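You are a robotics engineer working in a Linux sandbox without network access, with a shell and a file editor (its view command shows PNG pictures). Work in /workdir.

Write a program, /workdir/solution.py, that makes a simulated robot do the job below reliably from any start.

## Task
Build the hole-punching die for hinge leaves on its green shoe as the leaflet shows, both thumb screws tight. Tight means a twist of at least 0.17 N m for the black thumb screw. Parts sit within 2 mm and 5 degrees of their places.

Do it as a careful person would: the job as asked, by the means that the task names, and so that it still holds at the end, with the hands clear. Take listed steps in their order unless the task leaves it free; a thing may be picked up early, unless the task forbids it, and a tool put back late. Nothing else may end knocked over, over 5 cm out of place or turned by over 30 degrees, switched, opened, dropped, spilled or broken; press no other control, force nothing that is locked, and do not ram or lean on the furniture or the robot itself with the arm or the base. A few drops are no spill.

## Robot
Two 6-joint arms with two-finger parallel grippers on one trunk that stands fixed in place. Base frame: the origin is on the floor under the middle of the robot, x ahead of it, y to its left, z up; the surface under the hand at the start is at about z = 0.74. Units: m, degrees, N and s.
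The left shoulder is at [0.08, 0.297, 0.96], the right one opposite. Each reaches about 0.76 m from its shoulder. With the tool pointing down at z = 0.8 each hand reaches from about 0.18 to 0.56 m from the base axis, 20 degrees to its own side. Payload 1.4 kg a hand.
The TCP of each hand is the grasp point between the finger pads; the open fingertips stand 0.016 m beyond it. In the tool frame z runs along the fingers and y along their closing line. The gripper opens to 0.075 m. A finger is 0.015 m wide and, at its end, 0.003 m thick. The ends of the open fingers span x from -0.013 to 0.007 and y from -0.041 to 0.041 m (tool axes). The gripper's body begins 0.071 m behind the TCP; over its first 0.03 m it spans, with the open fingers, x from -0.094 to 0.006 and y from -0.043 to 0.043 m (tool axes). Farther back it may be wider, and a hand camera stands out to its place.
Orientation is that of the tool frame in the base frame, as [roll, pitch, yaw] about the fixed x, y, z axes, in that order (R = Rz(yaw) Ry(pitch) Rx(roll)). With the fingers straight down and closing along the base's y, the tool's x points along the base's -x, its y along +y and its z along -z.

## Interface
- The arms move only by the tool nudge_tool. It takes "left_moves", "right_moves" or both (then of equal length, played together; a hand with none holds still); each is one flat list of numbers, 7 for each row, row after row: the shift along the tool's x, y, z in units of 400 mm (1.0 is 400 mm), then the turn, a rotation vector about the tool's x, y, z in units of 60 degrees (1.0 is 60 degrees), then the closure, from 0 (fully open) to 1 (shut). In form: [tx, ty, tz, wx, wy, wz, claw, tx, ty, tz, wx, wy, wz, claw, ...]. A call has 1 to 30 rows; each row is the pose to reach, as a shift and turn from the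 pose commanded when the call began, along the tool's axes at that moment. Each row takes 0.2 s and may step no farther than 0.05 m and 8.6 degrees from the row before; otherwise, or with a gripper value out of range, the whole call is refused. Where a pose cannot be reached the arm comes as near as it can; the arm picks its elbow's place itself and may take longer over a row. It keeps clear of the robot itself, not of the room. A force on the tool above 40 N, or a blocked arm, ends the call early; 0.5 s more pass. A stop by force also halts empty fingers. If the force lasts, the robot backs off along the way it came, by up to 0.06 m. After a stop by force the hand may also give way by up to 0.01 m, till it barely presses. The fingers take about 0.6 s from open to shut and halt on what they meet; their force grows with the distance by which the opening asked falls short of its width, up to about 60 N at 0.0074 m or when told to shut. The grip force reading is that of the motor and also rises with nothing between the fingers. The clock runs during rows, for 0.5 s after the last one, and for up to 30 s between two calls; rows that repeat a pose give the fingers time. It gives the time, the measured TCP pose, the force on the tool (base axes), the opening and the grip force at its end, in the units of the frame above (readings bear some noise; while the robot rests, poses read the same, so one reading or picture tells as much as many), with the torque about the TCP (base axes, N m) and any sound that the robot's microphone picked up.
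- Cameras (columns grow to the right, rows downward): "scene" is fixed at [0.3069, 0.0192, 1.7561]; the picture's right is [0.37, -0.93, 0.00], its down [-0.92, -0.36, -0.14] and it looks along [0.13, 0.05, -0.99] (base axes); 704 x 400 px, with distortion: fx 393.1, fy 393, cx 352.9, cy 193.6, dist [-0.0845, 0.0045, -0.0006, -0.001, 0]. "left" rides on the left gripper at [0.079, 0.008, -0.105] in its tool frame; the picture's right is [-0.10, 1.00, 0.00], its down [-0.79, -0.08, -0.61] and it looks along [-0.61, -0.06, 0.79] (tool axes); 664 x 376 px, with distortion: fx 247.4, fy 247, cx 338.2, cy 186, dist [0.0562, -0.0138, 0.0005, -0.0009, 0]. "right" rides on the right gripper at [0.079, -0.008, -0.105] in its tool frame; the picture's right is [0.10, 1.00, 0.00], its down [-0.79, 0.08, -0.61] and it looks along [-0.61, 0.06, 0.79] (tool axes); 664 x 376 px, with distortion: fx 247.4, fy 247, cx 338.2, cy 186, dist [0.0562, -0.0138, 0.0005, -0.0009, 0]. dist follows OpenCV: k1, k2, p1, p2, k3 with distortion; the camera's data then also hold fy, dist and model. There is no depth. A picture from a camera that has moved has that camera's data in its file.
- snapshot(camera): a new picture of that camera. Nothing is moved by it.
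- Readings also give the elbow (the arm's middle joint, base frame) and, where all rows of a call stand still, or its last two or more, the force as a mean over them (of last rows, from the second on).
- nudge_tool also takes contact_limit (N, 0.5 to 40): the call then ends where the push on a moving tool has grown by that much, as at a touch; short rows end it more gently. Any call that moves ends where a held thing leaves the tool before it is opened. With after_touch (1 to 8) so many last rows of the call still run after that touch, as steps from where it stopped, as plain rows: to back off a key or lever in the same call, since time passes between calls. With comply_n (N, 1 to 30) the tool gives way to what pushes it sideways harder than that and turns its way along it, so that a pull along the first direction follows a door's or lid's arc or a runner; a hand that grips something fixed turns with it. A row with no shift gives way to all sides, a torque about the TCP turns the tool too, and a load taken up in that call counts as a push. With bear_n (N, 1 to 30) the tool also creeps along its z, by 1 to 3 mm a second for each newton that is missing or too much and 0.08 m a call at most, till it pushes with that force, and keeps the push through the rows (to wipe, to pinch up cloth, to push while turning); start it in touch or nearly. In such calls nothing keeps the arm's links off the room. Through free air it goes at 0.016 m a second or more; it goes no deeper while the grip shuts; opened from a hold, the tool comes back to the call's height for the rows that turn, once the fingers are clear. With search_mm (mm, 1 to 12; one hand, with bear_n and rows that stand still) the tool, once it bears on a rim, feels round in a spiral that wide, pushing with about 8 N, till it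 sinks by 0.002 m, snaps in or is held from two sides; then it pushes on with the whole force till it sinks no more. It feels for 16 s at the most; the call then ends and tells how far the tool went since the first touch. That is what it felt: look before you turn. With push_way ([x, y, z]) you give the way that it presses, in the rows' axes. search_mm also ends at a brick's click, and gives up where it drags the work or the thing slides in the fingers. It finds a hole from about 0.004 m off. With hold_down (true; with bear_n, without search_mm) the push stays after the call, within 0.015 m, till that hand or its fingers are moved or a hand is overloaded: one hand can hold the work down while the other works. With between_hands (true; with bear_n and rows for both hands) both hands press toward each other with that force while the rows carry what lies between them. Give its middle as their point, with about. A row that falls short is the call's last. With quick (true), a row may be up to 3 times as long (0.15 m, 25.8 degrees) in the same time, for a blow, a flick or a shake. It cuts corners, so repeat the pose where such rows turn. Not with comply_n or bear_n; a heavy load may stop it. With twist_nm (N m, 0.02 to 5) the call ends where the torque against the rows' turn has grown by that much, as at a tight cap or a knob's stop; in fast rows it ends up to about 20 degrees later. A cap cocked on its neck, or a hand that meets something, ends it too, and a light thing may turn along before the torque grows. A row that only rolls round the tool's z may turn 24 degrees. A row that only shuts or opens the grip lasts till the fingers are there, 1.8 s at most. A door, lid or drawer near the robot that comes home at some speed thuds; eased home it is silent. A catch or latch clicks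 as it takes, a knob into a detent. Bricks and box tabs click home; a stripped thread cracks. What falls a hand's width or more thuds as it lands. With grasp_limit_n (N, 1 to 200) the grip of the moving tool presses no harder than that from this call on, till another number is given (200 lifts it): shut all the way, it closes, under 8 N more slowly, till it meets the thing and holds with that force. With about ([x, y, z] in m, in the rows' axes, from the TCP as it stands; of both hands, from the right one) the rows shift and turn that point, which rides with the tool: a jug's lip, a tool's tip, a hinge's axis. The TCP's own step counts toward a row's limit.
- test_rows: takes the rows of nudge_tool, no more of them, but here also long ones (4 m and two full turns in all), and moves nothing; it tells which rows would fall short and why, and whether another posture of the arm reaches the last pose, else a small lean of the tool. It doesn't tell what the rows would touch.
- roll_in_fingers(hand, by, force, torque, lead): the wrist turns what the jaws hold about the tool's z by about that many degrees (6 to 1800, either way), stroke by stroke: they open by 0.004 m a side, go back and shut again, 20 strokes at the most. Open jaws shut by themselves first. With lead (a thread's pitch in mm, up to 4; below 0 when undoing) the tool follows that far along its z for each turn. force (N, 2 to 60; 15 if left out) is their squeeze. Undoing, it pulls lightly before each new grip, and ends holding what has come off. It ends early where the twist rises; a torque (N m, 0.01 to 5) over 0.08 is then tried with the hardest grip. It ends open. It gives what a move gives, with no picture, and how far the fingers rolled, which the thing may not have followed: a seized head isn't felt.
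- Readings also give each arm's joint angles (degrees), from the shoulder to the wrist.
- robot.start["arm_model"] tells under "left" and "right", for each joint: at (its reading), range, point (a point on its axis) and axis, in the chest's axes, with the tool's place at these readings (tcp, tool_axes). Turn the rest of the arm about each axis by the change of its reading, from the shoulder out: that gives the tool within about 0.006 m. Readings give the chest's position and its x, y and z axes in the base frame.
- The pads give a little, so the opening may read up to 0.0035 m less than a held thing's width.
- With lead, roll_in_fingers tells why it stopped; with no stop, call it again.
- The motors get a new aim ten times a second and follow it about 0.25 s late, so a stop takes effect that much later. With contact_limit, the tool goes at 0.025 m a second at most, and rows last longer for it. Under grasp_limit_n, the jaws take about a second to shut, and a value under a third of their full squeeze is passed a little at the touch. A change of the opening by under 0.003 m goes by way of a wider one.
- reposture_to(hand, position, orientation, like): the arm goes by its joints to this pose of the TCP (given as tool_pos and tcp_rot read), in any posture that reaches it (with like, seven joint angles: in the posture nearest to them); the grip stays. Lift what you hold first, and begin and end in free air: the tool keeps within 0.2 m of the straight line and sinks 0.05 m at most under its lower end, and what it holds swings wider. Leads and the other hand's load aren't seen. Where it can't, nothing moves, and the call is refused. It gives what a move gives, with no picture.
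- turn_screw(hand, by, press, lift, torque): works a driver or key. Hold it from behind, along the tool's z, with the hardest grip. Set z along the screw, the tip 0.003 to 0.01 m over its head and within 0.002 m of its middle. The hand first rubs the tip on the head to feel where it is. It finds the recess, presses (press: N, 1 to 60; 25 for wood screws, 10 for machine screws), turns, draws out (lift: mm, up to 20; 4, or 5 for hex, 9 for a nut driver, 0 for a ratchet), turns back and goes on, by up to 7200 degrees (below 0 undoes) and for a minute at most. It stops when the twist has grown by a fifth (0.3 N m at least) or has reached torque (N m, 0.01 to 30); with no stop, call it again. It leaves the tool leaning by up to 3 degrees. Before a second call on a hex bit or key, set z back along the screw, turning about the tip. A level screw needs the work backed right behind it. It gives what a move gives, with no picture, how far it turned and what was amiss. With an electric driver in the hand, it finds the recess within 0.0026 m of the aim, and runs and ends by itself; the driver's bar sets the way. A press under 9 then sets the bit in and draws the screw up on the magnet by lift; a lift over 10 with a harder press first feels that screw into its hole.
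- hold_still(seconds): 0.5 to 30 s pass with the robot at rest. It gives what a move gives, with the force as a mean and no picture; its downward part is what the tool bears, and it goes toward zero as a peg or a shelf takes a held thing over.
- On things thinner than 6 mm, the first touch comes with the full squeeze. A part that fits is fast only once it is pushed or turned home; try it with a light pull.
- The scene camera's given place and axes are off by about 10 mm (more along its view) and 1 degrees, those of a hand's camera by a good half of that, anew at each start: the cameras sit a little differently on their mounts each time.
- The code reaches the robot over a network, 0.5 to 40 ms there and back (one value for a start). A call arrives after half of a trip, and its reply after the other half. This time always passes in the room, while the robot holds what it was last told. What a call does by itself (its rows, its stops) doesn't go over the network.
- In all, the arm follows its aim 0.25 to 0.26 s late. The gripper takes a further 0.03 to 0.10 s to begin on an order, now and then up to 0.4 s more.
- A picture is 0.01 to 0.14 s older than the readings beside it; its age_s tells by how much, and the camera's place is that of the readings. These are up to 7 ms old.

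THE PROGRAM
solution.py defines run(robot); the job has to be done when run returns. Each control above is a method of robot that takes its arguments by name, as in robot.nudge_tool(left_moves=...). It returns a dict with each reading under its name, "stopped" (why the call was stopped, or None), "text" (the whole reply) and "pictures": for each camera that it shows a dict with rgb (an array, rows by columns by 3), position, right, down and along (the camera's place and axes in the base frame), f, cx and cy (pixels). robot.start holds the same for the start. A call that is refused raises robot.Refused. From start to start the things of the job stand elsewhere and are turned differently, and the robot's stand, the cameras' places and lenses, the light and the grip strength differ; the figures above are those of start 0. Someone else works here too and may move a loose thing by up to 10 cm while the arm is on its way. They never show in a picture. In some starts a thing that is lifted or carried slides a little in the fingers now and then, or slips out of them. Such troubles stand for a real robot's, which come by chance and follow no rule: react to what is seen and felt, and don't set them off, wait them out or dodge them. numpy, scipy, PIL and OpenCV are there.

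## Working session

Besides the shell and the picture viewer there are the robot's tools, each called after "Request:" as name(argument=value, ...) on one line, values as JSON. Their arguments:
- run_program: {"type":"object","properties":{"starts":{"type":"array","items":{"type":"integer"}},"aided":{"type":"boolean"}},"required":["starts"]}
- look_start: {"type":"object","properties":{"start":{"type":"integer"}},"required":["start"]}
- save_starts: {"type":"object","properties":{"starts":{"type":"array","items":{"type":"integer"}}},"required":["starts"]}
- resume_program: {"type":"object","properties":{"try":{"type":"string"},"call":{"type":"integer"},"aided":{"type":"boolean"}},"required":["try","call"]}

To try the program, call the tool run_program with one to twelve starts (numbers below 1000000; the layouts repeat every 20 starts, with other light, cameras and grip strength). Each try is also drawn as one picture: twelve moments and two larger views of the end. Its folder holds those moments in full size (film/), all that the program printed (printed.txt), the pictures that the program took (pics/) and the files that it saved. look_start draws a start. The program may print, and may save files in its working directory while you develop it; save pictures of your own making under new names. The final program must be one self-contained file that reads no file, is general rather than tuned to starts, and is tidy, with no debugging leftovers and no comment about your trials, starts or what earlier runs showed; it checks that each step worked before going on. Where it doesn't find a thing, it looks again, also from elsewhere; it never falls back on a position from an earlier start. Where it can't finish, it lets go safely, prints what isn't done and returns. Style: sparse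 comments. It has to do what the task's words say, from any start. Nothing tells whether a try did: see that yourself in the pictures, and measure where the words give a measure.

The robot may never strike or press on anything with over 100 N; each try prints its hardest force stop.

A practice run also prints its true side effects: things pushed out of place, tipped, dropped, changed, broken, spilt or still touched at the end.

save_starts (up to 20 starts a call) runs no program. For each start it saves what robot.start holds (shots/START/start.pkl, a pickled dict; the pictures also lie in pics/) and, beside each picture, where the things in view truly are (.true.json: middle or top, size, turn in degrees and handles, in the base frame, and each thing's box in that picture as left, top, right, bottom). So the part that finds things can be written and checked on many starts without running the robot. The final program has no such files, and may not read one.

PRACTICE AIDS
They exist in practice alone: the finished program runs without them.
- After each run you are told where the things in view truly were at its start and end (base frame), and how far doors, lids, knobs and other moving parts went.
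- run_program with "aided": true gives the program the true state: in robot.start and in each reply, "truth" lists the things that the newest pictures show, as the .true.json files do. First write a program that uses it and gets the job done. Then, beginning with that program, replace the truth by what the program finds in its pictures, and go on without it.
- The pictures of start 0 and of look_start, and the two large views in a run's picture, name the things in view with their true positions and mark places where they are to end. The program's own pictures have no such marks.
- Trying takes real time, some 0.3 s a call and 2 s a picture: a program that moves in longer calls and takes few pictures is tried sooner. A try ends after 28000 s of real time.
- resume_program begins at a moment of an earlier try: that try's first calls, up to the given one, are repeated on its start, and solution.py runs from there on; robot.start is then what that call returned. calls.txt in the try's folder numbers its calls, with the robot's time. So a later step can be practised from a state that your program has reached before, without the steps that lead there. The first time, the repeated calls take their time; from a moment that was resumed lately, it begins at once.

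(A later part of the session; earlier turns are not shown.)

```bash
cd /workdir; sed -n 420,800p src/f_job.py
```

```text
        if 0 <= self.look([arm], body) < SEEN and not self.world.doubted(body.kind, body.middle()):
            raise self.lose(body)
        self.lower(arm, *pose())
        self.look([arm], body)
        arm.grip(0, GRIP if body.shape.round else 60)
        dev('print', '   grip', arm.state.opening / MM)  # DEV
        if not arm.spans(body):
            arm.grip(max(opening, arm.state.opening + 6 * MM))
            self.rise(arm)
            raise self.lose(body)
        body.pass_to(arm)
        arm.held, body.misses = body, 0
        body.centre_in_hand()

    def lift(self, arm):
        self.rise(arm)
        self.sight_load(arm, [arm], 1, 3)

    def lose(self, body):
        self.traces.append(body.middle() * [1, 1, 0] + (TABLE + .01) * UP)
        self.patches = sorted(PATCHES, key=lambda patch: norm(patch - self.traces[-1]))
        self.world.doubt(body)
        return Trouble(f'the {body.kind} is not where it should be')

    def check_load(self, arm):
        body = arm.held
        if not arm.spans(body):
            body.pass_to(None)
            arm.held = None
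            raise self.lose(body)

    # Putting

    def sight_load(self, arm, eyes, shift, turn):
        """Finds how the part lies in the fingers, allowing for more and more of a slide."""
        self.check_load(arm)
        for scale in (1, 3):
            arm.held.loosen([shift * scale, .1, shift * scale], [.2, turn * scale, .2])
            if self.look(eyes, arm.held) > SEEN + .1:
                return

    def put(self, arm, place):
        """Sets the held part into a place and lets go. Returns the hands that see it."""
        body = arm.held
        for _ in range(2):
            like = self.attitude(arm, place)
            top, turn = place.entry()
            hover = carrying(body, top + hover_of(body) * UP, turn, like)
            down, up = carrying(body, *place.home(), like), (raised(arm, self.relief(), *hover), hover[1])
            onward = [arm.joints_for(*pose).q for pose in (up, down, hover)]
            self.travel(arm, *hover, onward)
            eyes = self.eyes_on(arm, place.tops(), onward)
            self.stir()
            self.sight_load(arm, eyes, len(eyes), 2 * len(eyes))
            if norm(carrying(body, *place.home(), like)[0] - down[0]) < 5 * MM:
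                break
        if not place.guides:
            arm.bear(arm.approach(*carrying(body, top - 2.5 * MM * UP, turn, like)))
            arm.ease()
        elif not (self.insert if body.shape.round else self.thread)(arm, place, like, eyes):
            self.rise(arm)
            raise Trouble(f'the {body.kind} does not go in')
        self.check_load(arm)
        self.let_go(arm)
        return eyes

    def insert(self, arm, place, like, eyes):
        """Lowers the held round part onto its guide again and again till it goes in. Tells whether it did."""
        body, hunt, strays, pushes = arm.held, Hunt(self.world.random, MM), 0, 0
        for _ in range(16):
            aim = hunt.aim + arm.trim
            arm.bear(arm.approach(*place.aimed(body, aim, like, 2.5 * MM)))
            landed, blocked, pushed = place.offset(body), place.depth(body) < -3 * MM, False
            dev('print', '   landed', landed / [MM, MM, DEG], place.depth(body) / MM, 'aim', hunt.aim / [MM, MM, DEG], 'trim', arm.trim / [MM, MM, DEG])  # DEV
            if not blocked:
                arm.learn_trim(hunt.aim - landed)
            if blocked or hunt.distance(landed, hunt.aim) > 4 * MM:
                strays += 1
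            elif hunt.distance(landed, hunt.aim) > 1.8 * MM and place.depth(body) < ENTERED:
                continue
            else:
                pushed = self.push_home(arm, place, aim, like, eyes)
                pushes += pushed
            # A part that jams time after time is held askew, and slides home once it is let go.
            if self.is_down(arm, place, eyes, .75 if pushes < 3 else .4) and pushed:
                return True
            hunt.missed(place.offset(body))
            if place.depth(body) > 2 * ENTERED and place.guides[0].shape.round:
                self.suspects.add(place.guides[0])
            if strays > 3 or pushes > 5:
                break
        return False

    def thread(self, arm, place, like, eyes):
        """Dips the held plate onto its two guides again and again till both enter. Tells whether they did."""
        body, tops = arm.held, place.tops()
        hunt = Hunt(self.world.random, 1.7 * MM, norm(tops[0] - tops[1]) / 2)
        for _ in range(8):
            offset = self.poise(arm, place, hunt, like)
            for depth in (5 * MM, 9 * MM):
                if place.depth(body) < 0:
                    arm.dip(depth - place.depth(body))
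            dev('print', '   landed', place.offset(body) / [MM, MM, DEG], place.depth(body) / MM, 'aim', hunt.aim / [MM, MM, DEG])  # DEV
            pushed = self.push_home(arm, place, hunt.aim, like, eyes)
            if not pushed:
                arm.ease()
            elif self.is_down(arm, place, eyes, .75):
                return True
            if pushed or cocked(body) > 5 * MM:
                self.suspects |= set(place.guides)
            level = place.aimed(body, hunt.aim, like, place.depth(body) - cocked(body))
            if cocked(body) > ENTERED and joint_room(arm.angles(*level)) > 2:
                # Lifted as it is, the plate might wedge on its guide.
                arm.follow(arm.line((*level, 3 * MM)), 1)
            hunt.missed(offset)
            self.rise(arm, hover_of(body))
            self.stir()
            self.sight_load(arm, eyes, 1, 3)
        return False

    def poise(self, arm, place, hunt, like):
        """Brings a plate to rest over its guides, anew till a dip would land it on its aim. Returns where it would land."""
        body, trim = arm.held, np.zeros(6)
        p, R = place.aimed(body, hunt.aim, like, 0)
        twist = arm.shoulder_twist(arm.joints_for(p, R).q)
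        back = twist * POISE / twist[2]
        for gain, slack in ((.8, .6), (.6, .7), (.4, .8), (.3, 1), (.3, 1.3), (.3, 1.6), (.3, 2)):
            trim = trim + gain * arm.follow(arm.approach(p + back[:3], rot(back[3:]) @ R), 2, trim).clip(-.6, .6)
            slope = lever(body.point() - arm.tool()[0]) @ twist
            offset = place.offset(body) + slope[[0, 1, 5]] * place.depth(body) / slope[2]
            dev('print', '   poised', (offset - hunt.aim) / [MM, MM, DEG], place.depth(body) / MM, 'cocked', cocked(body) / MM, 'trim', trim, 'tops', ((place.tops() - self.shoe.p) @ self.shoe.R / MM)[:, :2].ravel())  # DEV
            if hunt.distance(offset, hunt.aim) < slack * MM:
                break
        return offset

    def push_home(self, arm, place, aim, like, eyes):
        """Pushes a part that has landed home, if it enters. Tells whether it was pushed."""
        try:
            if not (self.peg_enters(arm, place) if arm.held.shape.round else self.plate_enters(arm, place, eyes)):
                return False
            arm.bear(arm.line((*place.aimed(arm.held, aim, like), 5 * MM)), 1.5)
            arm.press(7)
            dev('print', '   pushed', (arm.held.point() - place.home()[0]) / MM, arm.felt)  # DEV
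        except Trouble:
            if not arm.adrift:
                raise
            dev('print', '   STOPPED in contact')  # DEV
            arm.anchor()
        return True

    def peg_enters(self, arm, place):
        body = arm.held
        arm.press(4)
        dev('print', '   pressed', place.offset(body) / [MM, MM, DEG], place.depth(body) / MM, arm.felt)  # DEV
        if abs(place.depth(body)) < 2.5 * MM:
            body.touch(place.guides[0], place.entry()[0][2] - .4 * MM)
        return place.depth(body) > ENTERED

    def plate_enters(self, arm, place, eyes):
        """Presses lightly, as a plate turns in the fingers if only one end goes in. Both ends must be seen to sink."""
        body = arm.held
        for pressed in range(4):
            if pressed:
                arm.press(1.5)
                dev('print', '   pressed', place.offset(body) / [MM, MM, DEG], place.depth(body) / MM, arm.felt)  # DEV
            if place.depth(body) > ENTERED:
                self.stir()
                self.sight_load(arm, eyes, .5, 3)
                dev('print', '   ends', place.depth(body) / MM, cocked(body) / MM)  # DEV
                if place.depth(body) - 1.2 * cocked(body) > 2.4 * MM:
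                    return True
                if cocked(body) > ENTERED:
                    break
        return False

    def is_down(self, arm, place, eyes, share):
        """Eases off and looks whether the held part has gone this share of its way, or nearly all of it."""
        arm.ease()
        self.stir()
        self.sight_load(arm, eyes, .5, 1.5)
        way = (place.entry()[0] - place.home()[0])[2]
        dev('print', '   seen', place.offset(arm.held) / [MM, MM, DEG], place.depth(arm.held) / MM)  # DEV
        return place.depth(arm.held) > min(share * way, way - 5 * MM)

    def stir(self, scale=1):
        """Allows for the play of the parts that are in. A dowel or pillar leans with the plates on it, or else rights itself."""
        plates = {body: [b for b in self.riders(body.kind, body.seat) if not b.shape.round] for body in self.world.bodies if body.seat}
        for body in plates:
            play, wobbly = scale * (.15 + 10 * max(body.seat.point[2], 0)), body.seat.point[2] < 0
            turn = np.array([3, 3, 0] if wobbly else [.4, .4, 0] if body.shape.round else [.1, .1, .3])
            body.loosen([play, play, .1], scale * turn)
            body.tie(self.shoe, body.seat.point, [4 * play, 4 * play, 9], scale * (.9 if wobbly and not plates[body] else 2))
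        for body in plates:
            for plate in plates[body]:
                body.pierce(plate, body.seat.point[1])

    def let_go(self, arm):
        body = arm.held
        opening = Station(body, *body.pose()[:2], 0, False).opening(*arm.tool()[:2])
        body.pass_to(None)
        arm.held = None
        arm.grip(opening)
        self.rise(arm)

    def seat(self, arm, place):
        body = arm.held
        self.confirm(body, place, self.put(arm, place))

    def confirm(self, body, place, eyes):
        """Sees that a part that was let go is home."""
        if not body.shape.round and body.R[:, 1] @ self.shoe.R[:, 1] < 0:
            body.R = body.R @ yawed(180)
        self.stir()
        body.loosen(4, 4)
        body.tie(place.base, place.point, [1.2, 1.2, 2], 1.5)
        share = self.look(eyes, body)
        dev('print', '   left at', (body.p - place.home()[0]) / MM, lean(body.R[:, 2]))  # DEV
        if share < SEEN or not place.admit(body):
            self.review(body)
            if not place.admit(body):
                raise Trouble(f'the {body.kind} is not home')

    def riders(self, kind, place):
        """The parts that sit on the guide of this kind that belongs in a place."""
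        is_it = lambda guide: guide.kind == kind and norm((guide.point() - place.home()[0])[:2]) < .012
        return [b for b in self.world.bodies if b.seat and any(map(is_it, b.seat.guides))]

    def check_guide(self, guide):
        """Looks whether a part that jammed on a guide has drawn it out of the shoe."""
        views = self.peer(guide.point(z=guide.shape.height), 3)
        self.stir(2)
        self.refit(views)
        self.world.bodies.remove(guide)
        drawn, p, R = self.world.trial(guide.kind, guide.p * [1, 1, 0] + SHOE_TOP * UP, guide.R, views)
        self.world.bodies.append(guide)
        dev('print', 'GUIDE', guide, guide.certainty(views), 'drawn', drawn, p)  # DEV
        dev('views', views, None)  # DEV
        riders = self.riders(guide.kind, guide.seat)
        if drawn > max(guide.certainty(views), FAIR):
            guide.p, guide.R, guide.seat = p, R, None
            guide.loosen(2, 2)
        elif guide.certainty(views) < LIKELY and all(body.shape.round for body in riders):
            for body in riders + [guide]:
                self.lose(body)

    def work_in(self, arm, place):
        """Works a guide back into the shoe without drawing it out of the parts that sit on it."""
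        body = arm.held
        eyes = self.eyes_on(arm, body.point(z=body.shape.height - .02)[None], [arm.state.q])
        self.sight_load(arm, eyes, 1, 3)
        home = self.insert(arm, place, arm.tool()[1], eyes)
        self.let_go(arm)
        if not home:
            raise Trouble(f'the {body.kind} does not go back in')
        self.confirm(body, place, eyes)

    def has_dropped_in(self, kind, place):
        """Looks whether a part that was lost near its place sits in it after all."""
        home = place.home()
        if kind not in self.missing() or not any(norm((trace - home[0])[:2]) < .04 for trace in self.traces):
            return False
        views = self.peer(home[0] + SHAPES[kind].height * UP, 3)
        self.stir()
        self.refit(views)
        body = self.world.add(kind, *place.home(), [1.5, 1.5, 2.5], 1.5)
        self.refit(views)
        dev('print', 'DROPPED IN?', body, body.certainty(views))  # DEV
        dev('views', views, None)  # DEV
        if body.certainty(views) < SURE or not place.admit(body):
            self.world.bodies.remove(body)
        return body.seat is not None

    def put_down(self, arm, place):
        body = arm.held
        eyes = self.put(arm, place)
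        self.detours += 1
        body.loosen(2, 3)
        if self.look(eyes, body) < SEEN + .1 or abs(body.R[2, 2]) < .7:
            self.review(body)
        self.settle(body)

    # Tightening

    def swing_about(self, screw):
        """The hand, its grasp of a screw, and the spins through which it can turn it clockwise."""
        grasps, home = self.grasps['screw'], self.shoe.point(*screw.seat.point[:2], SCREW_HOME)
        cost = self.shaken(Station(screw, home, EYE, .02, True).costs(grasps)) + grasps.cost[:, None]
        options = []
        for span in (12, 9, 6, 3):
            worst = np.max([np.roll(cost, -k, 2) for k in range(span + 1)], 0)
            options += [(worst.flat[k] + 60 / span, span, *np.unravel_index(k, worst.shape)) for k in np.argsort(worst, None)[:5]]
        for cost, span, a, i, j in sorted(options):
            arm, spins = self.arms[a], np.linspace(j + span, j, 2 * span + 1) * 10
            grasp = [(turn @ grasps.p[i], turn @ grasps.R[i]) for turn in yawed(spins)]
            self.regain(arm)
            if cost < NO_WAY and arm.allows([arm.joints_for(home + p, R).q for p, R in grasp[::span]]):
                dev('print', 'SWING', a, cost, span, lean(-grasps.R[i][:, 2]))  # DEV
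                return arm, grasp
        raise Trouble('the hands find no way to turn the screw')

    def tighten(self, screw):
        """Turns a screw stroke by stroke till the fingers slip on it at a twist that is high enough."""
        arm, grasp = self.swing_about(screw)
        poses = lambda: [(np.r_[screw.seat.home()[0][:2], screw.p[2]] + p, R, .05) for p, R in grasp]
        opening, (p, R, _) = screw.shape.width + 14 * MM, poses()[0]
        arm.set_opening(opening)
        self.travel(arm, p + .02 * UP, R, [arm.joints_for(*pose[:2]).q for pose in poses()[::3]])
        self.sight_screw(arm, screw)
        self.lower(arm, *poses()[0][:2])
        idle = []
        for end in range(STROKE + 1, len(grasp) + 1, STROKE):
            arm.bear(arm.line(*poses()[end - STROKE:end]))
            idle.append(arm.twist)
        twists = [0]
        for _ in range(480 // len(grasp)):
            arm.follow(arm.line(*poses()[end - 1::-1]), 2)
            self.sight_screw(arm, screw)
            try:
                arm.grip(0, min(32 + 10 * sum(t > .4 * TIGHT for t in twists[:-1]), 60))
                end, twist = self.stroke(arm, screw, poses(), idle)
            finally:
                arm.grip(opening)
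            twists.append(twist)
            if min(twists[-2:]) > TIGHT:
                break
        self.rise(arm)
        self.sight_screw(arm, screw)
        screw.tight = min(twists[-2:]) > TIGHT and screw.p[2] - self.shoe.p[2] < SCREW_HOME + 2 * MM
        if not screw.tight:
            raise Trouble('the screw does not come tight')

    def stroke(self, arm, screw, poses, idle):
        """Turns the gripped screw a little at a time, so that the fingers slip only briefly. Returns where it ends, and the twist."""
        if not arm.spans(screw):
            raise Trouble('the fingers missed the screw')
        for end, friction in zip(range(STROKE + 1, len(poses) + 1, STROKE), idle):
            arm.bear(arm.line(*poses[end - STROKE:end]), 3)
            twist = arm.twist - friction
            dev('print', '   stroke', (screw.p - self.shoe.p) @ self.shoe.R / MM, twist, arm.felt)  # DEV
            if twist > TIGHT:
                break
        arm.ease()
        return end, twist

    def sight_screw(self, arm, screw):
        for scale in (1, 3):
            self.stir(scale)
            screw.loosen([0, 0, .6 * scale], 0)
            if self.look([arm], screw) > SEEN:
                return
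        self.rise(arm)
        self.check_top()
        raise self.lose(screw)

    def check_top(self):
        plate = self.world.all('top plate')[0]
        views = self.peer(plate.middle(), 3)
        self.stir(2)
        self.refit(views)
        dev('views', views, None)  # DEV
        dev('print', 'CENTRE', [self.stray(s) / MM for s in self.world.all('screw')], plate.certainty(views))  # DEV
        if plate.certainty(views) < FAIR:
            raise Trouble('the top plate is not to be seen in its place')

    def stray(self, screw):
        """How far the top plate holds a screw from its place."""
        return (self.world.all('top plate')[0].point(*screw.seat.point[:2], .014) - screw.seat.home()[0]) * [1, 1, 0]

    def centre(self):
        """Tightening twists the plates in the play of the pillars. Checks them, and pushes them back by a screw's head."""
        self.check_top()
        screw = max(self.world.all('screw'), key=lambda screw: norm(self.stray(screw)))
        self.centred = norm(self.stray(screw)) < (1.1 + .12 * min(self.detours + self.setbacks, 7)) * MM
        if not self.centred:
            self.detours += 1
            self.nudge(screw, unit(self.stray(screw)))

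    def nudge(self, screw, way):
        """Sets the open hand off to one side of a screw and closes it step by step, so that one finger pushes."""
        grasps, offset = self.grasps['screw'], 10 * MM
        grasps = Grasps(grasps.p, grasps.R, grasps.cost, bearing(way) + np.array([90, 270]))
```

```bash
cd /workdir; sed -n 800,1060p src/f_job.py
```

```text
        grasps = Grasps(grasps.p, grasps.R, grasps.cost, bearing(way) + np.array([90, 270]))
        station = Station(screw, screw.p - offset * way, EYE, .02, True)
        station.gaps = (offset + 5 * MM,) * 2
        cost = self.shaken(station.costs(grasps)) + grasps.cost[:, None]
        a, i, j = np.unravel_index(cost.argmin(), cost.shape)
        if cost.min() >= NO_WAY:
            raise Trouble('the hands find no way to push the plates')
        arm, opening = self.arms[a], screw.shape.width + 2 * station.gaps[0]
        pose = lambda: (screw.p - offset * way + grasps.spins[j] @ grasps.p[i], grasps.spins[j] @ grasps.R[i])
        arm.set_opening(opening)
        self.travel(arm, pose()[0] + .02 * UP, pose()[1], [arm.joints_for(*pose()).q])
        self.sight_screw(arm, screw)
        self.lower(arm, *pose())
        touch = 2 * (screw.middle() - arm.tool()[0]) @ way + screw.shape.width
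        for closed in np.arange(touch - 2 * MM, screw.shape.width, -2.4 * MM):
            arm.grip(closed, 15)
            arm.grip(opening)
            self.sight_screw(arm, screw)
            dev('print', '   nudged', (touch - closed) / 2 / MM, [self.stray(s) / MM for s in self.world.all('screw')])  # DEV
            if self.stray(screw) @ way < .6 * MM:
                break
        self.rise(arm)

    # Planning

    def shaken(self, cost):
        """After setbacks, chance has a say, so that another way is tried."""
        return cost + self.world.random.random(cost.shape) * min(self.setbacks + self.detours // 3, 3) * 1.5

    def attitude(self, arm, place):
        """The best orientation of the tool for leaving the held part at a place."""
        grasps = Grasps.in_hand(arm.held)
        cost = self.shaken(place.station(arm.held).costs(grasps)[self.arms.index(arm), 0])
        p, R = (x[0] for x in grasps.at(*place.home()))
        for k in np.argsort(cost)[:12]:
            if cost[k] < NO_WAY and arm.allows([arm.joints_for(p[k], R[k]).q]):
                return R[k]
        raise Trouble(f'the hand finds no way to put the {arm.held.kind} down')

    def leaving(self, body, place, grasps, wanted=True):
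        """Cost by arm and grasp of leaving a part at a place."""
        return place.station(body).costs(grasps, wanted).min(2) + grasps.cost

    def ways_on(self, body, seat, grasps, wanted=True):
        """Each stand with the cost by arm and grasp of leaving the part there, and the cost of what then remains to do."""
        anew = self.grasps[body.kind]
        onward = self.leaving(body, seat, anew) if seat else np.where(anew.cost < 8, 0, NO_WAY)[None]
        good = onward.min(0) < min(onward.min() + 12, NO_WAY)
        for stand in stands_for(body):
            there = self.leaving(body, stand, grasps, wanted)
            if there.min() < NO_WAY:
                yield stand, there, HOP + (Station(body, *stand.home(), LIFT, True).costs(anew, good).min(2) + onward).min()

    def choose_top(self, body, seat):
        """Takes that end of a lying part for its top by which it is easier to bring to the seat."""
        grasps, costs = self.grasps[body.kind], []
        onward = np.minimum(self.leaving(body, seat, grasps) if seat else NO_WAY, 2 * HOP + grasps.cost)
        for _ in range(2):
            body.reverse()
            costs.append((Station(body, body.p, body.R, LIFT, True).costs(grasps).min(2) + onward).min())
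        if self.shaken(np.array(costs)).argmin() == 0:
            body.reverse()

    def fetch(self, bodies, seat):
        """Grips the part that is easiest to bring to the seat, by way of a stand if need be. Returns the hand or None."""
        grasps = self.grasps[bodies[0].kind]
        for body in bodies:
            if body.shape.round and body.shape.even and abs(body.R[2, 2]) < .7:
                self.choose_top(body, seat)
        taking = np.array([Station(body, body.p, body.R, LIFT, True).costs(grasps) for body in bodies])
        onward = np.array([self.leaving(body, seat, grasps) if seat else np.full(taking.shape[1:3], NO_WAY) for body in bodies])
        cost = taking + onward[..., None]
        for k, body in enumerate(bodies):
            if taking[k].min() + HOP + 6 < min(cost.min(), NO_WAY):
                for _, there, remaining in self.ways_on(body, seat, grasps, taking[k].min((0, 2)) < NO_WAY):
                    cost[k] = np.minimum(cost[k], taking[k] + there[..., None] + remaining)
        if self.setbacks > 1:
            cost = np.minimum(cost, taking + NO_WAY / 4)
        cost += self.shaken(np.zeros((len(bodies), 2, 1, cost.shape[3]))) + self.shaken(np.zeros((cost.shape[2], 1))) / 2
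        for _ in range(30):
            k, a, i, j = np.unravel_index(cost.argmin(), cost.shape)
            if cost.min() >= NO_WAY:
                break
            body, arm, grasp = bodies[k], self.arms[a], (grasps.spins[j] @ grasps.p[i], grasps.spins[j] @ grasps.R[i])
            self.regain(arm)
            if arm.allows([arm.joints_for(body.point(*grasp[0]), body.R @ grasp[1]).q]):
                dev('print', 'TAKE', body, 'arm', a, 'cost', cost.min(), taking[k, a, i, j], 'tilt', lean(-(body.R @ grasp[1])[:, 2]))  # DEV
                self.take(body, arm, grasp)
                return arm
            cost[k, a, abs(grasps.R - grasps.R[i]).max((1, 2)) < .01, j] = NO_WAY
        return None

    def deliver(self, arm, seat):
        """Brings the held part to the seat, or to a stand from which that is easier."""
        body, grasps, a = arm.held, Grasps.in_hand(arm.held), self.arms.index(arm)
        best = self.leaving(body, seat, grasps)[a, 0] + 8 * body.misses if seat else NO_WAY, seat
        if best[0] > HOP + 6:
            for stand, there, remaining in self.ways_on(body, seat, grasps):
                best = min(best, (self.shaken(there)[a, 0] + remaining, stand), key=lambda way: way[0])
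        dev('print', ' PUT cost', best[0], best[1] is seat or best[1].home()[0], body)  # DEV
        if best[0] < NO_WAY and body.misses < 5:
            (self.seat if best[1] is seat else self.put_down)(arm, best[1])
        elif body.misses:
            self.drop_off(arm)
        else:
            self.rise(arm)
            self.sight_load(arm, [arm], 3, 8)
            raise Trouble(f'there is no place for the {body.kind} as it is held')

    def drop_off(self, arm):
        """Lays the held part on a clear spot of the table, as flat as the way it hangs in the fingers allows."""
        body, points = arm.held, outer_points(arm)
        relief = Relief(self.world.lying())
        x, y, heading, tilt = (a.ravel() for a in np.meshgrid(np.arange(.26, .5, .03), arm.side * np.arange(0, .37, .03),
                                                              np.arange(-90, 91, 30), (-30, -15, 0, 20, 40)))
        R = tool_axes(heading, tilt)
        p = np.c_[x, y, TABLE - (R[:, 2] @ points.T).min(1)]
        upright, fall = (R @ body.R)[:, 2, 2], (p + R @ body.p)[:, 2] + body.shape.lowest(R @ body.R) - TABLE
        cost = depth_in(relief, placed(points, p, R), .02) * 1000 + posture_cost(arm, p, R, .03) + 300 * fall
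        cost += NO_WAY * ~on_table(self.world, p + R @ (body.p + body.R @ body.shape.centre))
        k = (cost + 20 * (abs(upright) if body.shape.round else 1 - upright)).argmin()
        self.travel(arm, raised(arm, relief, p[k], R[k], .025), R[k])
        self.set_down(arm)

    def set_down(self, arm):
        """Lowers the held part onto whatever is under it, and lets go."""
        body, (p, R, _) = arm.held, arm.tool()
        depth = depth_in(Relief(self.world.lying()), placed(outer_points(arm), p, R), 0)
        arm.bear(arm.line((p + min(depth - 3 * MM, 0) * UP, R, 6 * MM)))
        arm.ease()
        self.let_go(arm)
        self.lose(body)

    def loose(self, kind=None):
        return [b for b in self.world.lying() if kind in (b.kind, None) and b.kind not in FIXTURES and not b.seat]

    def move_aside(self, bodies):
        """Takes the first of these parts that can be had to a stand. Tells whether one could."""
        for body in bodies:
            spot = body.middle()
            arm = self.fetch([body], None)
            if arm:
                self.traces.append(spot)
                self.lift(arm)
                self.deliver(arm, None)
                return True
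        return False

    def free(self, bodies):
        """Looks anew at parts that cannot be taken, and the next time moves aside what hems them in."""
        gap = lambda other: min(solid.distance((b.middle() - other.p) @ other.R) for b in bodies for solid in other.shape.solids)
        if not (self.setbacks and self.move_aside(sorted([b for b in self.loose() if b not in bodies and gap(b) < .05], key=gap))):
            for body in bodies:
                self.review(body)
                self.settle(body)
            raise Trouble('it cannot be reached')

    def uncover(self, kind):
        """For a part that is not to be seen: lifts a plate that may cover it, else follows the faintest leads."""
        room = lambda b: -depth_in(Relief(self.world.lying(but=b)), placed(b.shape.lines[b.shape.lines[:, 2] == 0, :3], b.p, b.R)[:, None], 0).min()
        if not self.move_aside([b for b in self.loose() if not b.shape.round and room(b) > 15 * MM]):
            self.seek(kind, LIKELY - .05)
            if not self.loose(kind):
                self.patches, self.setbacks = list(PATCHES + self.world.random.normal(size=3) * [.03, .05, 0]), self.setbacks + 2
                raise Trouble('it is not to be seen')

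    def review(self, body):
        """Looks at a part anew from several sides."""
        views = self.peer(body.middle(), 3)
        body.loosen(2, 3)
        self.refit(views)
        dev('views', views, None)  # DEV
        dev('print', '   review', body, body.certainty(views))  # DEV
        if body.certainty(views) < FAIR:
            raise self.lose(body)

    def advance(self):
        """Does the next move of the job."""
        if not self.shoe:
            return self.survey()
        if not self.open_seats():
            slack = [screw for screw in self.world.all('screw') if screw.seat and not screw.tight]
            return self.tighten(slack[0]) if slack else self.centre()
        kind, y, height, guide = self.open_seats()[0]
        guides = [g for g in self.world.all(guide) if not (SHAPES[kind].round and g.shape.round) or g.seat.point[1] == y * MM]
        seat = Place(self.shoe, np.array([0, y, height]) * MM, guides=guides)
        for arm in self.arms:
            if arm.held:
                self.check_load(arm)
                self.regain(arm)
                return self.deliver(arm, seat if arm.held.kind == kind else None)
        if self.suspects:
            return self.check_guide(self.suspects.pop())
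        if self.has_dropped_in(kind, seat):
            return self.traces.clear()
        if self.traces or not self.loose(kind):
            self.seek(kind)
        bodies = self.loose(kind)
        on_shoe = [b for b in bodies if b.middle()[2] > SHOE_TOP and (abs(b.p - self.shoe.p)[:2] < [.04, .098]).all()]
        if not bodies:
            return self.uncover(kind)
        if kind == 'screw' and any(seat.admit(screw) for screw in on_shoe):
            return None
        arm = self.fetch(on_shoe or bodies, seat)
        if not arm:
            return self.free(on_shoe or bodies)
        threaded = self.riders(kind, seat) and norm(seat.offset(arm.held)[:2]) < .01
        return self.work_in(arm, seat) if threaded else self.lift(arm)

    def open_seats(self):
        """The kinds, heights, guides and places of the parts that are not yet in, in the leaflet's order."""
        filled = {(b.kind, round(b.seat.point[1] / MM)) for b in self.world.bodies if b.seat}
        return [(kind, y, height, guide) for kind, places, height, guide in STEPS for y in places if (kind, y) not in filled]

    def undone(self):
        slack = [f'tightening the screw at {b.seat.point[1] / MM:.0f} mm' for b in self.world.all('screw') if b.seat and not b.tight]
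        return [f'the {kind} at {y} mm' for kind, y, *_ in self.open_seats()] + slack + ['centring the plates'] * (not self.centred)

    def build(self):
        while self.undone():
            before, self.setbacks, self.detours = self.undone(), 0, 0
            for _ in range(24):
                try:
                    self.advance()
                except (Trouble, self.robot.Refused, ValueError) as trouble:
                    dev('print', 'TROUBLE', type(trouble).__name__[:4] * (type(trouble) is not Trouble), trouble)  # DEV
                    self.setbacks += 1
                    self.patience -= 1
                    for arm in self.arms:
                        if arm.held:
                            arm.held.misses += 1
                    if self.setbacks > 9 or not self.patience:
                        raise Trouble(str(trouble))
                if self.undone() != before:
                    dev('checkpoint', self, before[0][4:].replace('tening the ', ''))  # DEV
                    break
            else:
                raise Trouble('moving it about does not help')

    def retire(self):
        """Puts down what is still held, and takes the hands away."""
        for arm in self.arms:
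            for step in (self.check_load, lambda arm: self.deliver(arm, None), self.drop_off, self.set_down, self.park):
                try:
                    if arm.held or step == self.park:
                        step(arm)
                except (Trouble, self.robot.Refused, ValueError) as trouble:
                    print(f'The {arm.name} hand: {trouble}.')


def run(robot):
    job = Job(robot)
    try:
        job.build()
        print('The die is built and both screws are tight.')
    except (Trouble, robot.Refused) as trouble:
        print(f'Stopped: {trouble}. Not done: {", ".join(job.undone())}.')
    finally:
        job.retire()
```

```bash
cd /workdir; cat src/a_geo.py
```

```text
"""Builds the hole-punching die: dowels, die plate, bushes, pillars, springs, punch plate, punches, top plate, screws.

One Kalman filter holds the errors of both arms and the poses of all things. It is fed by fitting the things'
edges to the pictures of the hand cameras. Lengths are in m, joint angles in degrees.
"""
import cv2
import numpy as np
from scipy.spatial import ConvexHull
from scipy.spatial.transform import Rotation

MM = 1e-3
DEG = np.pi / 180
EYE = np.eye(3)
UP = EYE[2]
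TABLE = 0.74
norm = np.linalg.norm


# ---------------------------------------------------------------- geometry

def skew(v):
    return np.array([[0, -v[2], v[1]], [v[2], 0, -v[0]], [-v[1], v[0], 0]])


def cross(a, b):
    return np.stack([a[..., 1] * b[..., 2] - a[..., 2] * b[..., 1], a[..., 2] * b[..., 0] - a[..., 0] * b[..., 2],
                     a[..., 0] * b[..., 1] - a[..., 1] * b[..., 0]], -1)


def unit(v):
    return v / (norm(v, axis=-1, keepdims=True) + 1e-12)


def rot(v):
    return cv2.Rodrigues(np.asarray(v, float))[0]


def apply(R, v):
    return (R @ np.asarray(v)[..., None])[..., 0]


def rotvec(R):
    return Rotation.from_matrix(R).as_rotvec()


def turned(axis, degrees):
    """Turns about the x, y or z axis (0, 1, 2) by one angle or by a stack of them."""
    a = np.asarray(degrees)[..., None, None] * DEG
    K = skew(EYE[axis])
    return EYE + np.sin(a) * K + (1 - np.cos(a)) * (K @ K)


def yawed(degrees):
    return turned(2, degrees)


def bearing(v):
    return np.arctan2(v[..., 1], v[..., 0]) / DEG


def lean(v):
    """The angle between a direction and straight up."""
    return np.arccos(np.clip(v[..., 2], -1, 1)) / DEG


def wrap(angle, period=360):
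    return (angle + period / 2) % period - period / 2


def swing(a, b):
    """The shortest rotation vector that turns direction a into b."""
    axis = cross(a, b)
    return unit(axis) * np.arctan2(norm(axis), a @ b)


def lever(r):
    """Carries a twist (shift, turn) over to the point that lies r farther on."""
    A = np.eye(6)
    A[:3, 3:] = -skew(r)
    return A


def twice(R):
    return np.kron(np.eye(2), R)


def tool_axes(heading, tilt):
    """Fingers down, then swung by tilt toward heading; they close on a level line."""
    return yawed(heading) @ turned(1, -tilt) @ np.diag([-1., 1, -1])


# ---------------------------------------------------------------- kinematics

JOINT_LOW = np.array([-148, -88, 24, -88, 2, -118.])
JOINT_HIGH = np.array([173, 118, 175, 85, 178, 118.])
LINK_MASS = np.array([1.47, .98, .47, .4, .7])


def forward(side, q):
    """Tool pose, and a point and the direction of each joint axis. side is 1 for left, -1 for right."""
    points = np.array([[.06, 0, .96], [.08, 0, .96], [.08, 0, 1.224], [.02, 0, 1.469], [.02, 0, 1.543],
                       [.02, 0, 1.543], [.064, -.1663 * side, 1.543]]) + [0, .3 * side, 0]
    axes = np.array([[0, 0, -side], [0, 1, 0], [0, 1, 0], [0, 1, 0], [-side, 0, 0], [0, 1, 0.]])
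    R, p = EYE, np.zeros(3)
    for i in range(6):
        r = rot(axes[i] * q[i] * DEG)
        points[i], axes[i], p, R = R @ points[i] + p, R @ axes[i], p + R @ (points[i] - r @ points[i]), R @ r
    return R @ points[6] + p, R @ np.array([[1, 0, 0], [0, 0, -side], [0, side, 0]]), points[:6], axes


def inverse(side, p, R):
    """Joint angles for a tool pose, or for a stack of poses; nan where it is out of reach."""
    x, z = R[..., 0], R[..., 2]
    wrist = p - .044 * x - .1663 * z - [.06, .3 * side, .96]
    a = np.arctan2(wrist[..., 1], wrist[..., 0])
    out = np.stack([np.cos(a), np.sin(a), 0 * a], -1)
    pitch = np.arctan2((z * out).sum(-1), z[..., 2]) % (2 * np.pi)
    r = (wrist * out).sum(-1) - .02 - .074 * np.sin(pitch)
    h = wrist[..., 2] - .074 * np.cos(pitch)
    upper, fore = .264, np.hypot(.06, .245)
    c = (r * r + h * h - upper ** 2 - fore ** 2) / (2 * upper * fore)
    bend = np.where(abs(c) <= 1, np.arccos(np.clip(c, -1, 1)), np.nan)
    q2 = np.arctan2(r, h) - np.arctan2(fore * np.sin(bend), upper + fore * np.cos(bend))
    q3 = bend + np.arctan2(.06, .245)
    q5 = np.arccos(np.clip(-side * cross(out, z)[..., 2], -1, 1))
    x0 = np.cos(pitch)[..., None] * out - np.sin(pitch)[..., None] * UP
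    q6 = np.arctan2((cross(x0, x) * z).sum(-1), (x0 * x).sum(-1))
    return np.stack([-side * a, q2, q3, pitch - q2 - q3, q5, -side * q6], -1) / DEG


def joint_room(q):
    """Degrees left to the nearest joint limit."""
    return np.nan_to_num(np.minimum(q - JOINT_LOW, JOINT_HIGH - q).min(-1), nan=-99)


def jacobian(p, points, axes):
    """Twist of the tool at p for one degree of each joint."""
    return np.vstack([cross(axes, p - points).T, axes.T]) * DEG


def gravity_torque(R, points, axes):
    centres = np.vstack([(points[1:4] + points[2:5]) / 2, points[4] + np.outer([.02, .08], R[:, 2])])
    moments = cross(centres[None] - points[:, None], np.outer(LINK_MASS, -9.8 * UP)[None])
    return np.triu((moments * axes[:, None]).sum(-1), -1).sum(1)


# ---------------------------------------------------------------- shapes

def segment(a, b, step):
    a, b = np.array(a, float), np.array(b, float)
    n = max(1, round(norm(b - a) / step))
    return np.c_[a + np.outer((np.arange(n) + .5) / n, b - a), np.tile((b - a) / n, (n, 1))]


def circle(x, y, z, r, n):
    a = (np.arange(n) + .5) * 2 * np.pi / n
    c, s = r * np.cos(a), r * np.sin(a)
    return np.c_[x + c, y + s, z + 0 * a, -s * 2 * np.pi / n, c * 2 * np.pi / n, 0 * a]


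def rectangle(hx, hy, z, step, y=0):
    c = [(hx, y - hy, z), (hx, y + hy, z), (-hx, y + hy, z), (-hx, y - hy, z)]
    return np.vstack([segment(c[i - 1], c[i], step) for i in range(4)])


def corners(xs, ys, zs):
    return np.array([[x, y, z] for x in xs for y in ys for z in zs], float)


class Solid:
    """A convex piece, from its corners in mm."""

    def __init__(self, points):
        self.points = np.array(points, float) * MM
        planes = np.unique(ConvexHull(self.points).equations.round(5), axis=0)
        self.normals, self.offsets = planes[:, :3], planes[:, 3]
        self.centre = self.points.mean(0)
        self.radius = norm(self.points - self.centre, axis=1).max()

    def distance(self, X):
        return (X @ self.normals.T + self.offsets).max(-1)

    def hides(self, eye, X, margin):
        rays = X - eye
        hidden = norm(cross(unit(rays), self.centre - eye), axis=1) < self.radius + 2 * abs(margin)
        if hidden.any():
            slope = rays[hidden] @ self.normals.T + 1e-12
            t = (margin - self.offsets - self.normals @ eye) / slope
            enter = np.where(slope < 0, t, 0).max(1).clip(0)
            hidden[hidden] = enter < np.where(slope > 0, t, 1).min(1).clip(None, 1)
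        return hidden


def block(hx, hy, z0, z1, y=0):
    return Solid(corners((-hx, hx), (y - hy, y + hy), (z0, z1)))


class Shape:
    """Solids, and edges given as rows of a point and a step along the edge, in mm."""
    round = False

    def __init__(self, solids, edges, holes=(), mass=0.):
        self.solids, self.mass = solids, mass
        rims = [circle(x, y, z, r, int(8 + 2 * r)) for x, y, z, r in holes]
        self.lines = np.vstack(list(edges) + rims) * MM
        self.is_hole = np.arange(len(self.lines)) >= sum(map(len, edges))
        self.points = points = np.vstack([s.points for s in solids])
        self.height = points[:, 2].max()
        self.centre = (points.min(0) + points.max(0)) / 2
        self.reach = norm(points - self.centre, axis=1).max()

    def edges(self, eye):
        return self.lines, self.is_hole

    def sketch(self, eyes):
        """A few edges for each of many eyes, which of them show, and the turn about z that they need."""
        thin = len(self.lines) // 60 + 1
        lines, solid = self.lines[::thin] * np.repeat([1, thin], 3), self.solids[0]
        on_face = abs(lines[:, :3] @ solid.normals.T + solid.offsets) < 1e-5
        facing = eyes @ solid.normals.T + solid.offsets > 0
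        return lines[None].astype(np.float32), (facing @ on_face.T) | ~on_face.any(1), np.zeros(len(eyes))

    def quarters(self, points, steps, eye):
        """How much each edge point counts for each of four parts of the outline."""
        return np.array([(points[:, 0] * a > 0) & (points[:, 1] * b > 0) for a in (1, -1) for b in (1, -1)])

    def lowest(self, R):
        return (self.points @ R[..., 2, :, None]).min((-1, -2))

    def resting(self, R):
        """Where the origin lies when the middle is over a point on which the shape rests."""
        return -(R @ self.centre) * [1, 1, 0] - self.lowest(R)[..., None] * UP


class Plate(Shape):
    def __init__(self, width, length, height, holes, mass):
        hx, hy = width / 2, length / 2
        edges = [rectangle(hx, hy, height, 4), rectangle(hx, hy, 0, 6)]
        edges += [segment(c, c + UP * height, 4) for c in corners((-hx, hx), (-hy, hy), (0,))]
        rims = [(0, y, height, r) for at, r in holes for y in {at, -at}]
        super().__init__([block(hx, hy, 0, height)], edges, rims, mass)
        self.width, self.length = width * MM, length * MM


class Turned(Shape):
    """A part that is round about its z, from pieces (r0, z0, r1, z1) and the heights of its crisp rims."""
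    round = True

    def __init__(self, pieces, crisp, mass, bore=0):
        profile = np.array([(0, pieces[0][1])] + [p for piece in pieces for p in (piece[:2], piece[2:])] + [(0, pieces[-1][3])])
        profile = profile[np.r_[True, norm(np.diff(profile, axis=0), axis=1) > 0]]
        faces = unit(np.diff(profile, axis=0))[:, ::-1] * [1, -1]
        rims, sides = [], []
        for (r, z), before, after in zip(profile[1:-1], faces[:-1], faces[1:]):
            if before[0] * after[1] - before[1] * after[0] > 0:
                rims.append(circle(0, 0, z, r, int(8 + 2.5 * r)))
                sides += [np.r_[before, after, z in crisp]] * len(rims[-1])
        groups = np.split(np.array(pieces), [i + 1 for i in range(len(pieces) - 1) if pieces[i + 1][0] > pieces[i][2]])
        solids = [Solid(np.vstack([circle(0, 0, z, r, 12)[:, :3] for r, z in group.reshape(-1, 2)])) for group in groups]
        super().__init__(solids, rims, [(0, 0, pieces[-1][3], bore)] if bore else (), mass)
        self.sides = np.array(sides + [(0, 1, 0, 1, 1)] * (len(self.lines) - len(sides)))
        self.flanks = np.vstack([segment((r0, 0, z0), (r1, 0, z1), 1.8) for r0, z0, r1, z1 in pieces]) * MM
        self.pieces = np.array(pieces) * MM
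        self.radius = self.pieces[:, ::2].max()
        self.width = 2 * self.radius
        self.shaft = self.pieces[self.pieces[:, 1] < .015, ::2].max()
        self.even = self.shaft == self.radius
        self.girth = np.r_[self.pieces.reshape(-1, 2), self.flanks[::4, [0, 2]]] - [0, self.height / 2]
        self.sketches = np.array([self.outline_from(level) for level in np.arange(-82.5, 90, 15)], np.float32)

    def outline_from(self, elevation, count=28):
        eye = self.centre + .25 * np.array([np.cos(elevation * DEG), 0, np.sin(elevation * DEG)])
        lines = self.edges(eye)[0]
        lines = lines[~np.any([solid.hides(eye, lines[:, :3], -.2 * MM) for solid in self.solids], 0)]
        length = norm(cross(lines[:, 3:], unit(eye - self.centre)), axis=1)
        chosen = np.searchsorted(length.cumsum(), (np.arange(count) + .5) * length.sum() / count)
        return np.c_[lines[chosen, :3], lines[chosen, 3:] * (length.sum() / count / length[chosen])[:, None]]

    def sketch(self, eyes):
        level = (np.arcsin(unit(eyes - self.centre)[:, 2]) / DEG + 90) // 15
        return self.sketches[level.astype(int)], True, np.arctan2(eyes[:, 1], eyes[:, 0])

    def quarters(self, points, steps, eye):
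        """The two flanks, the top and the foot."""
        aside, level = cross(unit(eye * [1, 1, 0]), unit(points * [1, 1, 0]))[:, 2], points[:, 2] / self.height
        rim = (1 - 1.3 * aside ** 2).clip(0) * (abs(steps[:, 2]) < 1e-5)
        return np.array([aside.clip(0) ** 2, aside.clip(None, 0) ** 2, rim * (level > .9), rim * (level < .1)])

    def laid(self, relief, middles, headings):
        """The poses in which it lies on what is under it, with its middle over these points."""
        r, s = self.girth.T
        h = relief.height(middles[:, None] + s[:, None] * yawed(headings)[:, None, :, 0]) + r
        slopes = (h[:, None, s > 0] - h[:, s < 0, None]) / (s[s > 0] - s[s < 0, None])
        levels = (h[:, s < 0, None] - slopes * s[s < 0, None]).reshape(len(h), -1)
        slope = slopes.reshape(len(h), -1)[np.arange(len(h)), levels.argmax(1)]
        R = yawed(headings) @ turned(1, 90 - np.arctan(slope) / DEG)
        return np.c_[middles[:, :2], levels.max(1)] - R @ self.centre, R

    def edges(self, eye):
        sight = eye - self.lines[:, :3]
        sight = np.c_[(sight[:, :2] * unit(self.lines[:, :2])).sum(1), sight[:, 2]]
        first, second = ((sight * self.sides[:, k:k + 2]).sum(1) > 0 for k in (0, 2))
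        shown = (first != second) | first & (self.sides[:, 4] > 0)
        lines = [self.lines[shown]]
        r, _, z, dr, _, dz = self.flanks.T
        opening = np.arccos(np.clip((r + dr / dz * (eye[2] - z)) / norm(eye[:2]), -1, 1))
        for sign in (1, -1):
            a = np.arctan2(eye[1], eye[0]) + sign * opening
            c, s = np.cos(a), np.sin(a)
            lines.append(np.c_[r * c, r * s, z, dr * c, dr * s, dz][abs(np.sin(opening)) > .3])
        lines = np.vstack(lines)
        return lines, np.r_[self.is_hole[shown], np.zeros(len(lines) - shown.sum(), bool)]


SHOE_TOP = 0.762
FIXTURES = {'shoe': SHOE_TOP, 'rack': .763, 'tray': .758, 'leaflet': TABLE}
RACK_HOLES = [(0, -25, 4.6), (0, 25, 4.6), (0, 75, 4.6), (-52, -5, 4.6), (-52, 60, 4.6),
              (50, -80, 5), (50, -35, 5), (50, 15, 7), (50, 75, 7)]
SHAPES = {
    'shoe': Shape([block(40, 98, -22, 0), block(50, 125, -22, -17)]
                  + [Solid(block(7, 7, -17, -11).points / MM + c) for c in corners((-37, 37), (-112, 112), (0,))],
                  [rectangle(40, 98, 0, 6), rectangle(50, 125, -17, 8), rectangle(40, 98, -17, 10)],
                  [(0, y, 0, r) for at, r in ((0, 2.65), (26, 2.65), (46, 3.9), (72, 5.95)) for y in {at, -at}]),
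    'rack': Shape([block(76, 104, -23, 0)], [rectangle(76, 104, 0, 8), rectangle(76, 104, -23, 12)],
                  [(x, y, 0, r) for x, y, r in RACK_HOLES[:5]]),
    'tray': Shape([block(117.5, 100, -18, -12), block(103, 5, -12, 0, 35), block(103, 5, -12, 0, -35)],
                  [rectangle(117.5, 100, -12, 10), rectangle(103, 5, 0, 10, 35), rectangle(103, 5, 0, 10, -35)]),
    'leaflet': Shape([Solid(np.vstack([corners((0, 280), (-212, 212), (0,)), corners((140,), (-212, 212), (263,))]))],
                     [segment((0, -212, 0), (0, 212, 0), 10)] + [segment((0, y, 0), (94, y, 176.6), 10) for y in (-212, 212)]),
    'dowel': Turned([(2.4, 0, 4, 1.6), (4, 1.6, 4, 34.4), (4, 34.4, 2.4, 36)], [], .014),
    'pillar': Turned([(4.3, 0, 6, 1.7), (6, 1.7, 6, 90.3), (6, 90.3, 4.3, 92)], [], .08),
    'bush': Turned([(6.3, 0, 6.9, .7), (6.9, .7, 6.9, 19)], [19], .02, 3),
    'spring': Turned([(10, .4, 11.3, 2.4), (11.3, 2.4, 11.3, 43.4), (11.3, 43.4, 10, 45.4)], [], .04),
    'punch': Turned([(2.5, 0, 2.5, 6), (2.5, 6, 4, 9.5), (4, 9.5, 4, 33), (6, 33, 6, 40.4), (6, 40.4, 5.4, 41)], [41], .018),
    'screw': Turned([(3, 0, 4, 1.2), (4, 1.2, 4, 20), (7, 20, 7, 29), (12.15, 29, 12.15, 38), (12.15, 38, 11.3, 39)], [20], .03),
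    'die plate': Plate(40, 114, 10, ((0, 7.2), (26, 7.2), (46, 4.2)), .3),
    'punch plate': Plate(42, 174, 10, ((0, 4.2), (26, 4.2), (46, 3.5), (72, 6.3)), .2),
    'top plate': Plate(42, 174, 15, ((46, 4.3), (72, 6.3)), .3),
}

# One finger in mm, y outward from its pad.
FINGER_OUTLINE = np.array([[-54.8, 2.3, -40], [-34.1, 1.1, -15], [-7, -.1, 16], [4.5, -.1, 16], [6, .2, 16],
                           [6, 2.7, 16], [5.6, 7.8, -10.5], [5.6, 22.1, -45]])
FINGER_SECTIONS = [corners((-7, 6), (0, 2.8), (16,)), corners((-30, 6), (0, 7.8), (-10.5,)),
                   corners((-84, 6), (0, 33), (-71,))]
PADS = np.array([0, 0, 10 * MM])
FINGER_SOLIDS = {sign: [Solid(np.vstack(FINGER_SECTIONS[i:i + 2]) * [1, sign, 1]) for i in (0, 1)] for sign in (1, -1)}


class Relief:
    """The height of the things over a patch of the table."""

    def __init__(self, bodies, centre=(.5, 0), half=(.45, .7), cell=3 * MM, floor=TABLE):
        self.cell, self.corner = cell, np.array(centre[:2]) - half
        self.size = (2 * np.array(half) / cell).astype(int)
        self.maps = {0: np.full(self.size, floor, np.float32)}
        for body in bodies:
            p, R, _ = body.pose()
            for solid in body.shape.solids:
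                self.add(solid, p, R)

    def cells(self, X):
        return ((X[..., :2] - self.corner) / self.cell + .5).astype(np.int32).clip(0, self.size - 1)

    def add(self, solid, p, R):
        cells = self.cells(solid.points @ R.T + p)
        (i0, j0), (i1, j1) = cells.min(0), cells.max(0) + 1
        x, y = np.ogrid[i0:i1, j0:j1]
        top, bottom = np.inf, -np.inf
        for n, d in zip(solid.normals @ R.T, solid.offsets):
            room = -d - n[0] * (x * self.cell + self.corner[0] - p[0]) - n[1] * (y * self.cell + self.corner[1] - p[1])
            if n[2] > -1e-6:
                top = np.minimum(top, room / max(n[2], 1e-6))
            else:
                bottom = np.maximum(bottom, room / n[2])
        patch = self.maps[0][i0:i1, j0:j1]
        patch[:] = np.where(top >= bottom, np.maximum(patch, top + p[2]), patch)

    def height(self, X, margin=0):
        """The greatest height within margin of each point."""
        k = round(margin / self.cell)
        if k not in self.maps:
            self.maps[k] = cv2.dilate(self.maps[0], cv2.getStructuringElement(cv2.MORPH_ELLIPSE, (2 * k + 1,) * 2))
        cells = self.cells(X)
        return self.maps[k][cells[..., 0], cells[..., 1]]
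```

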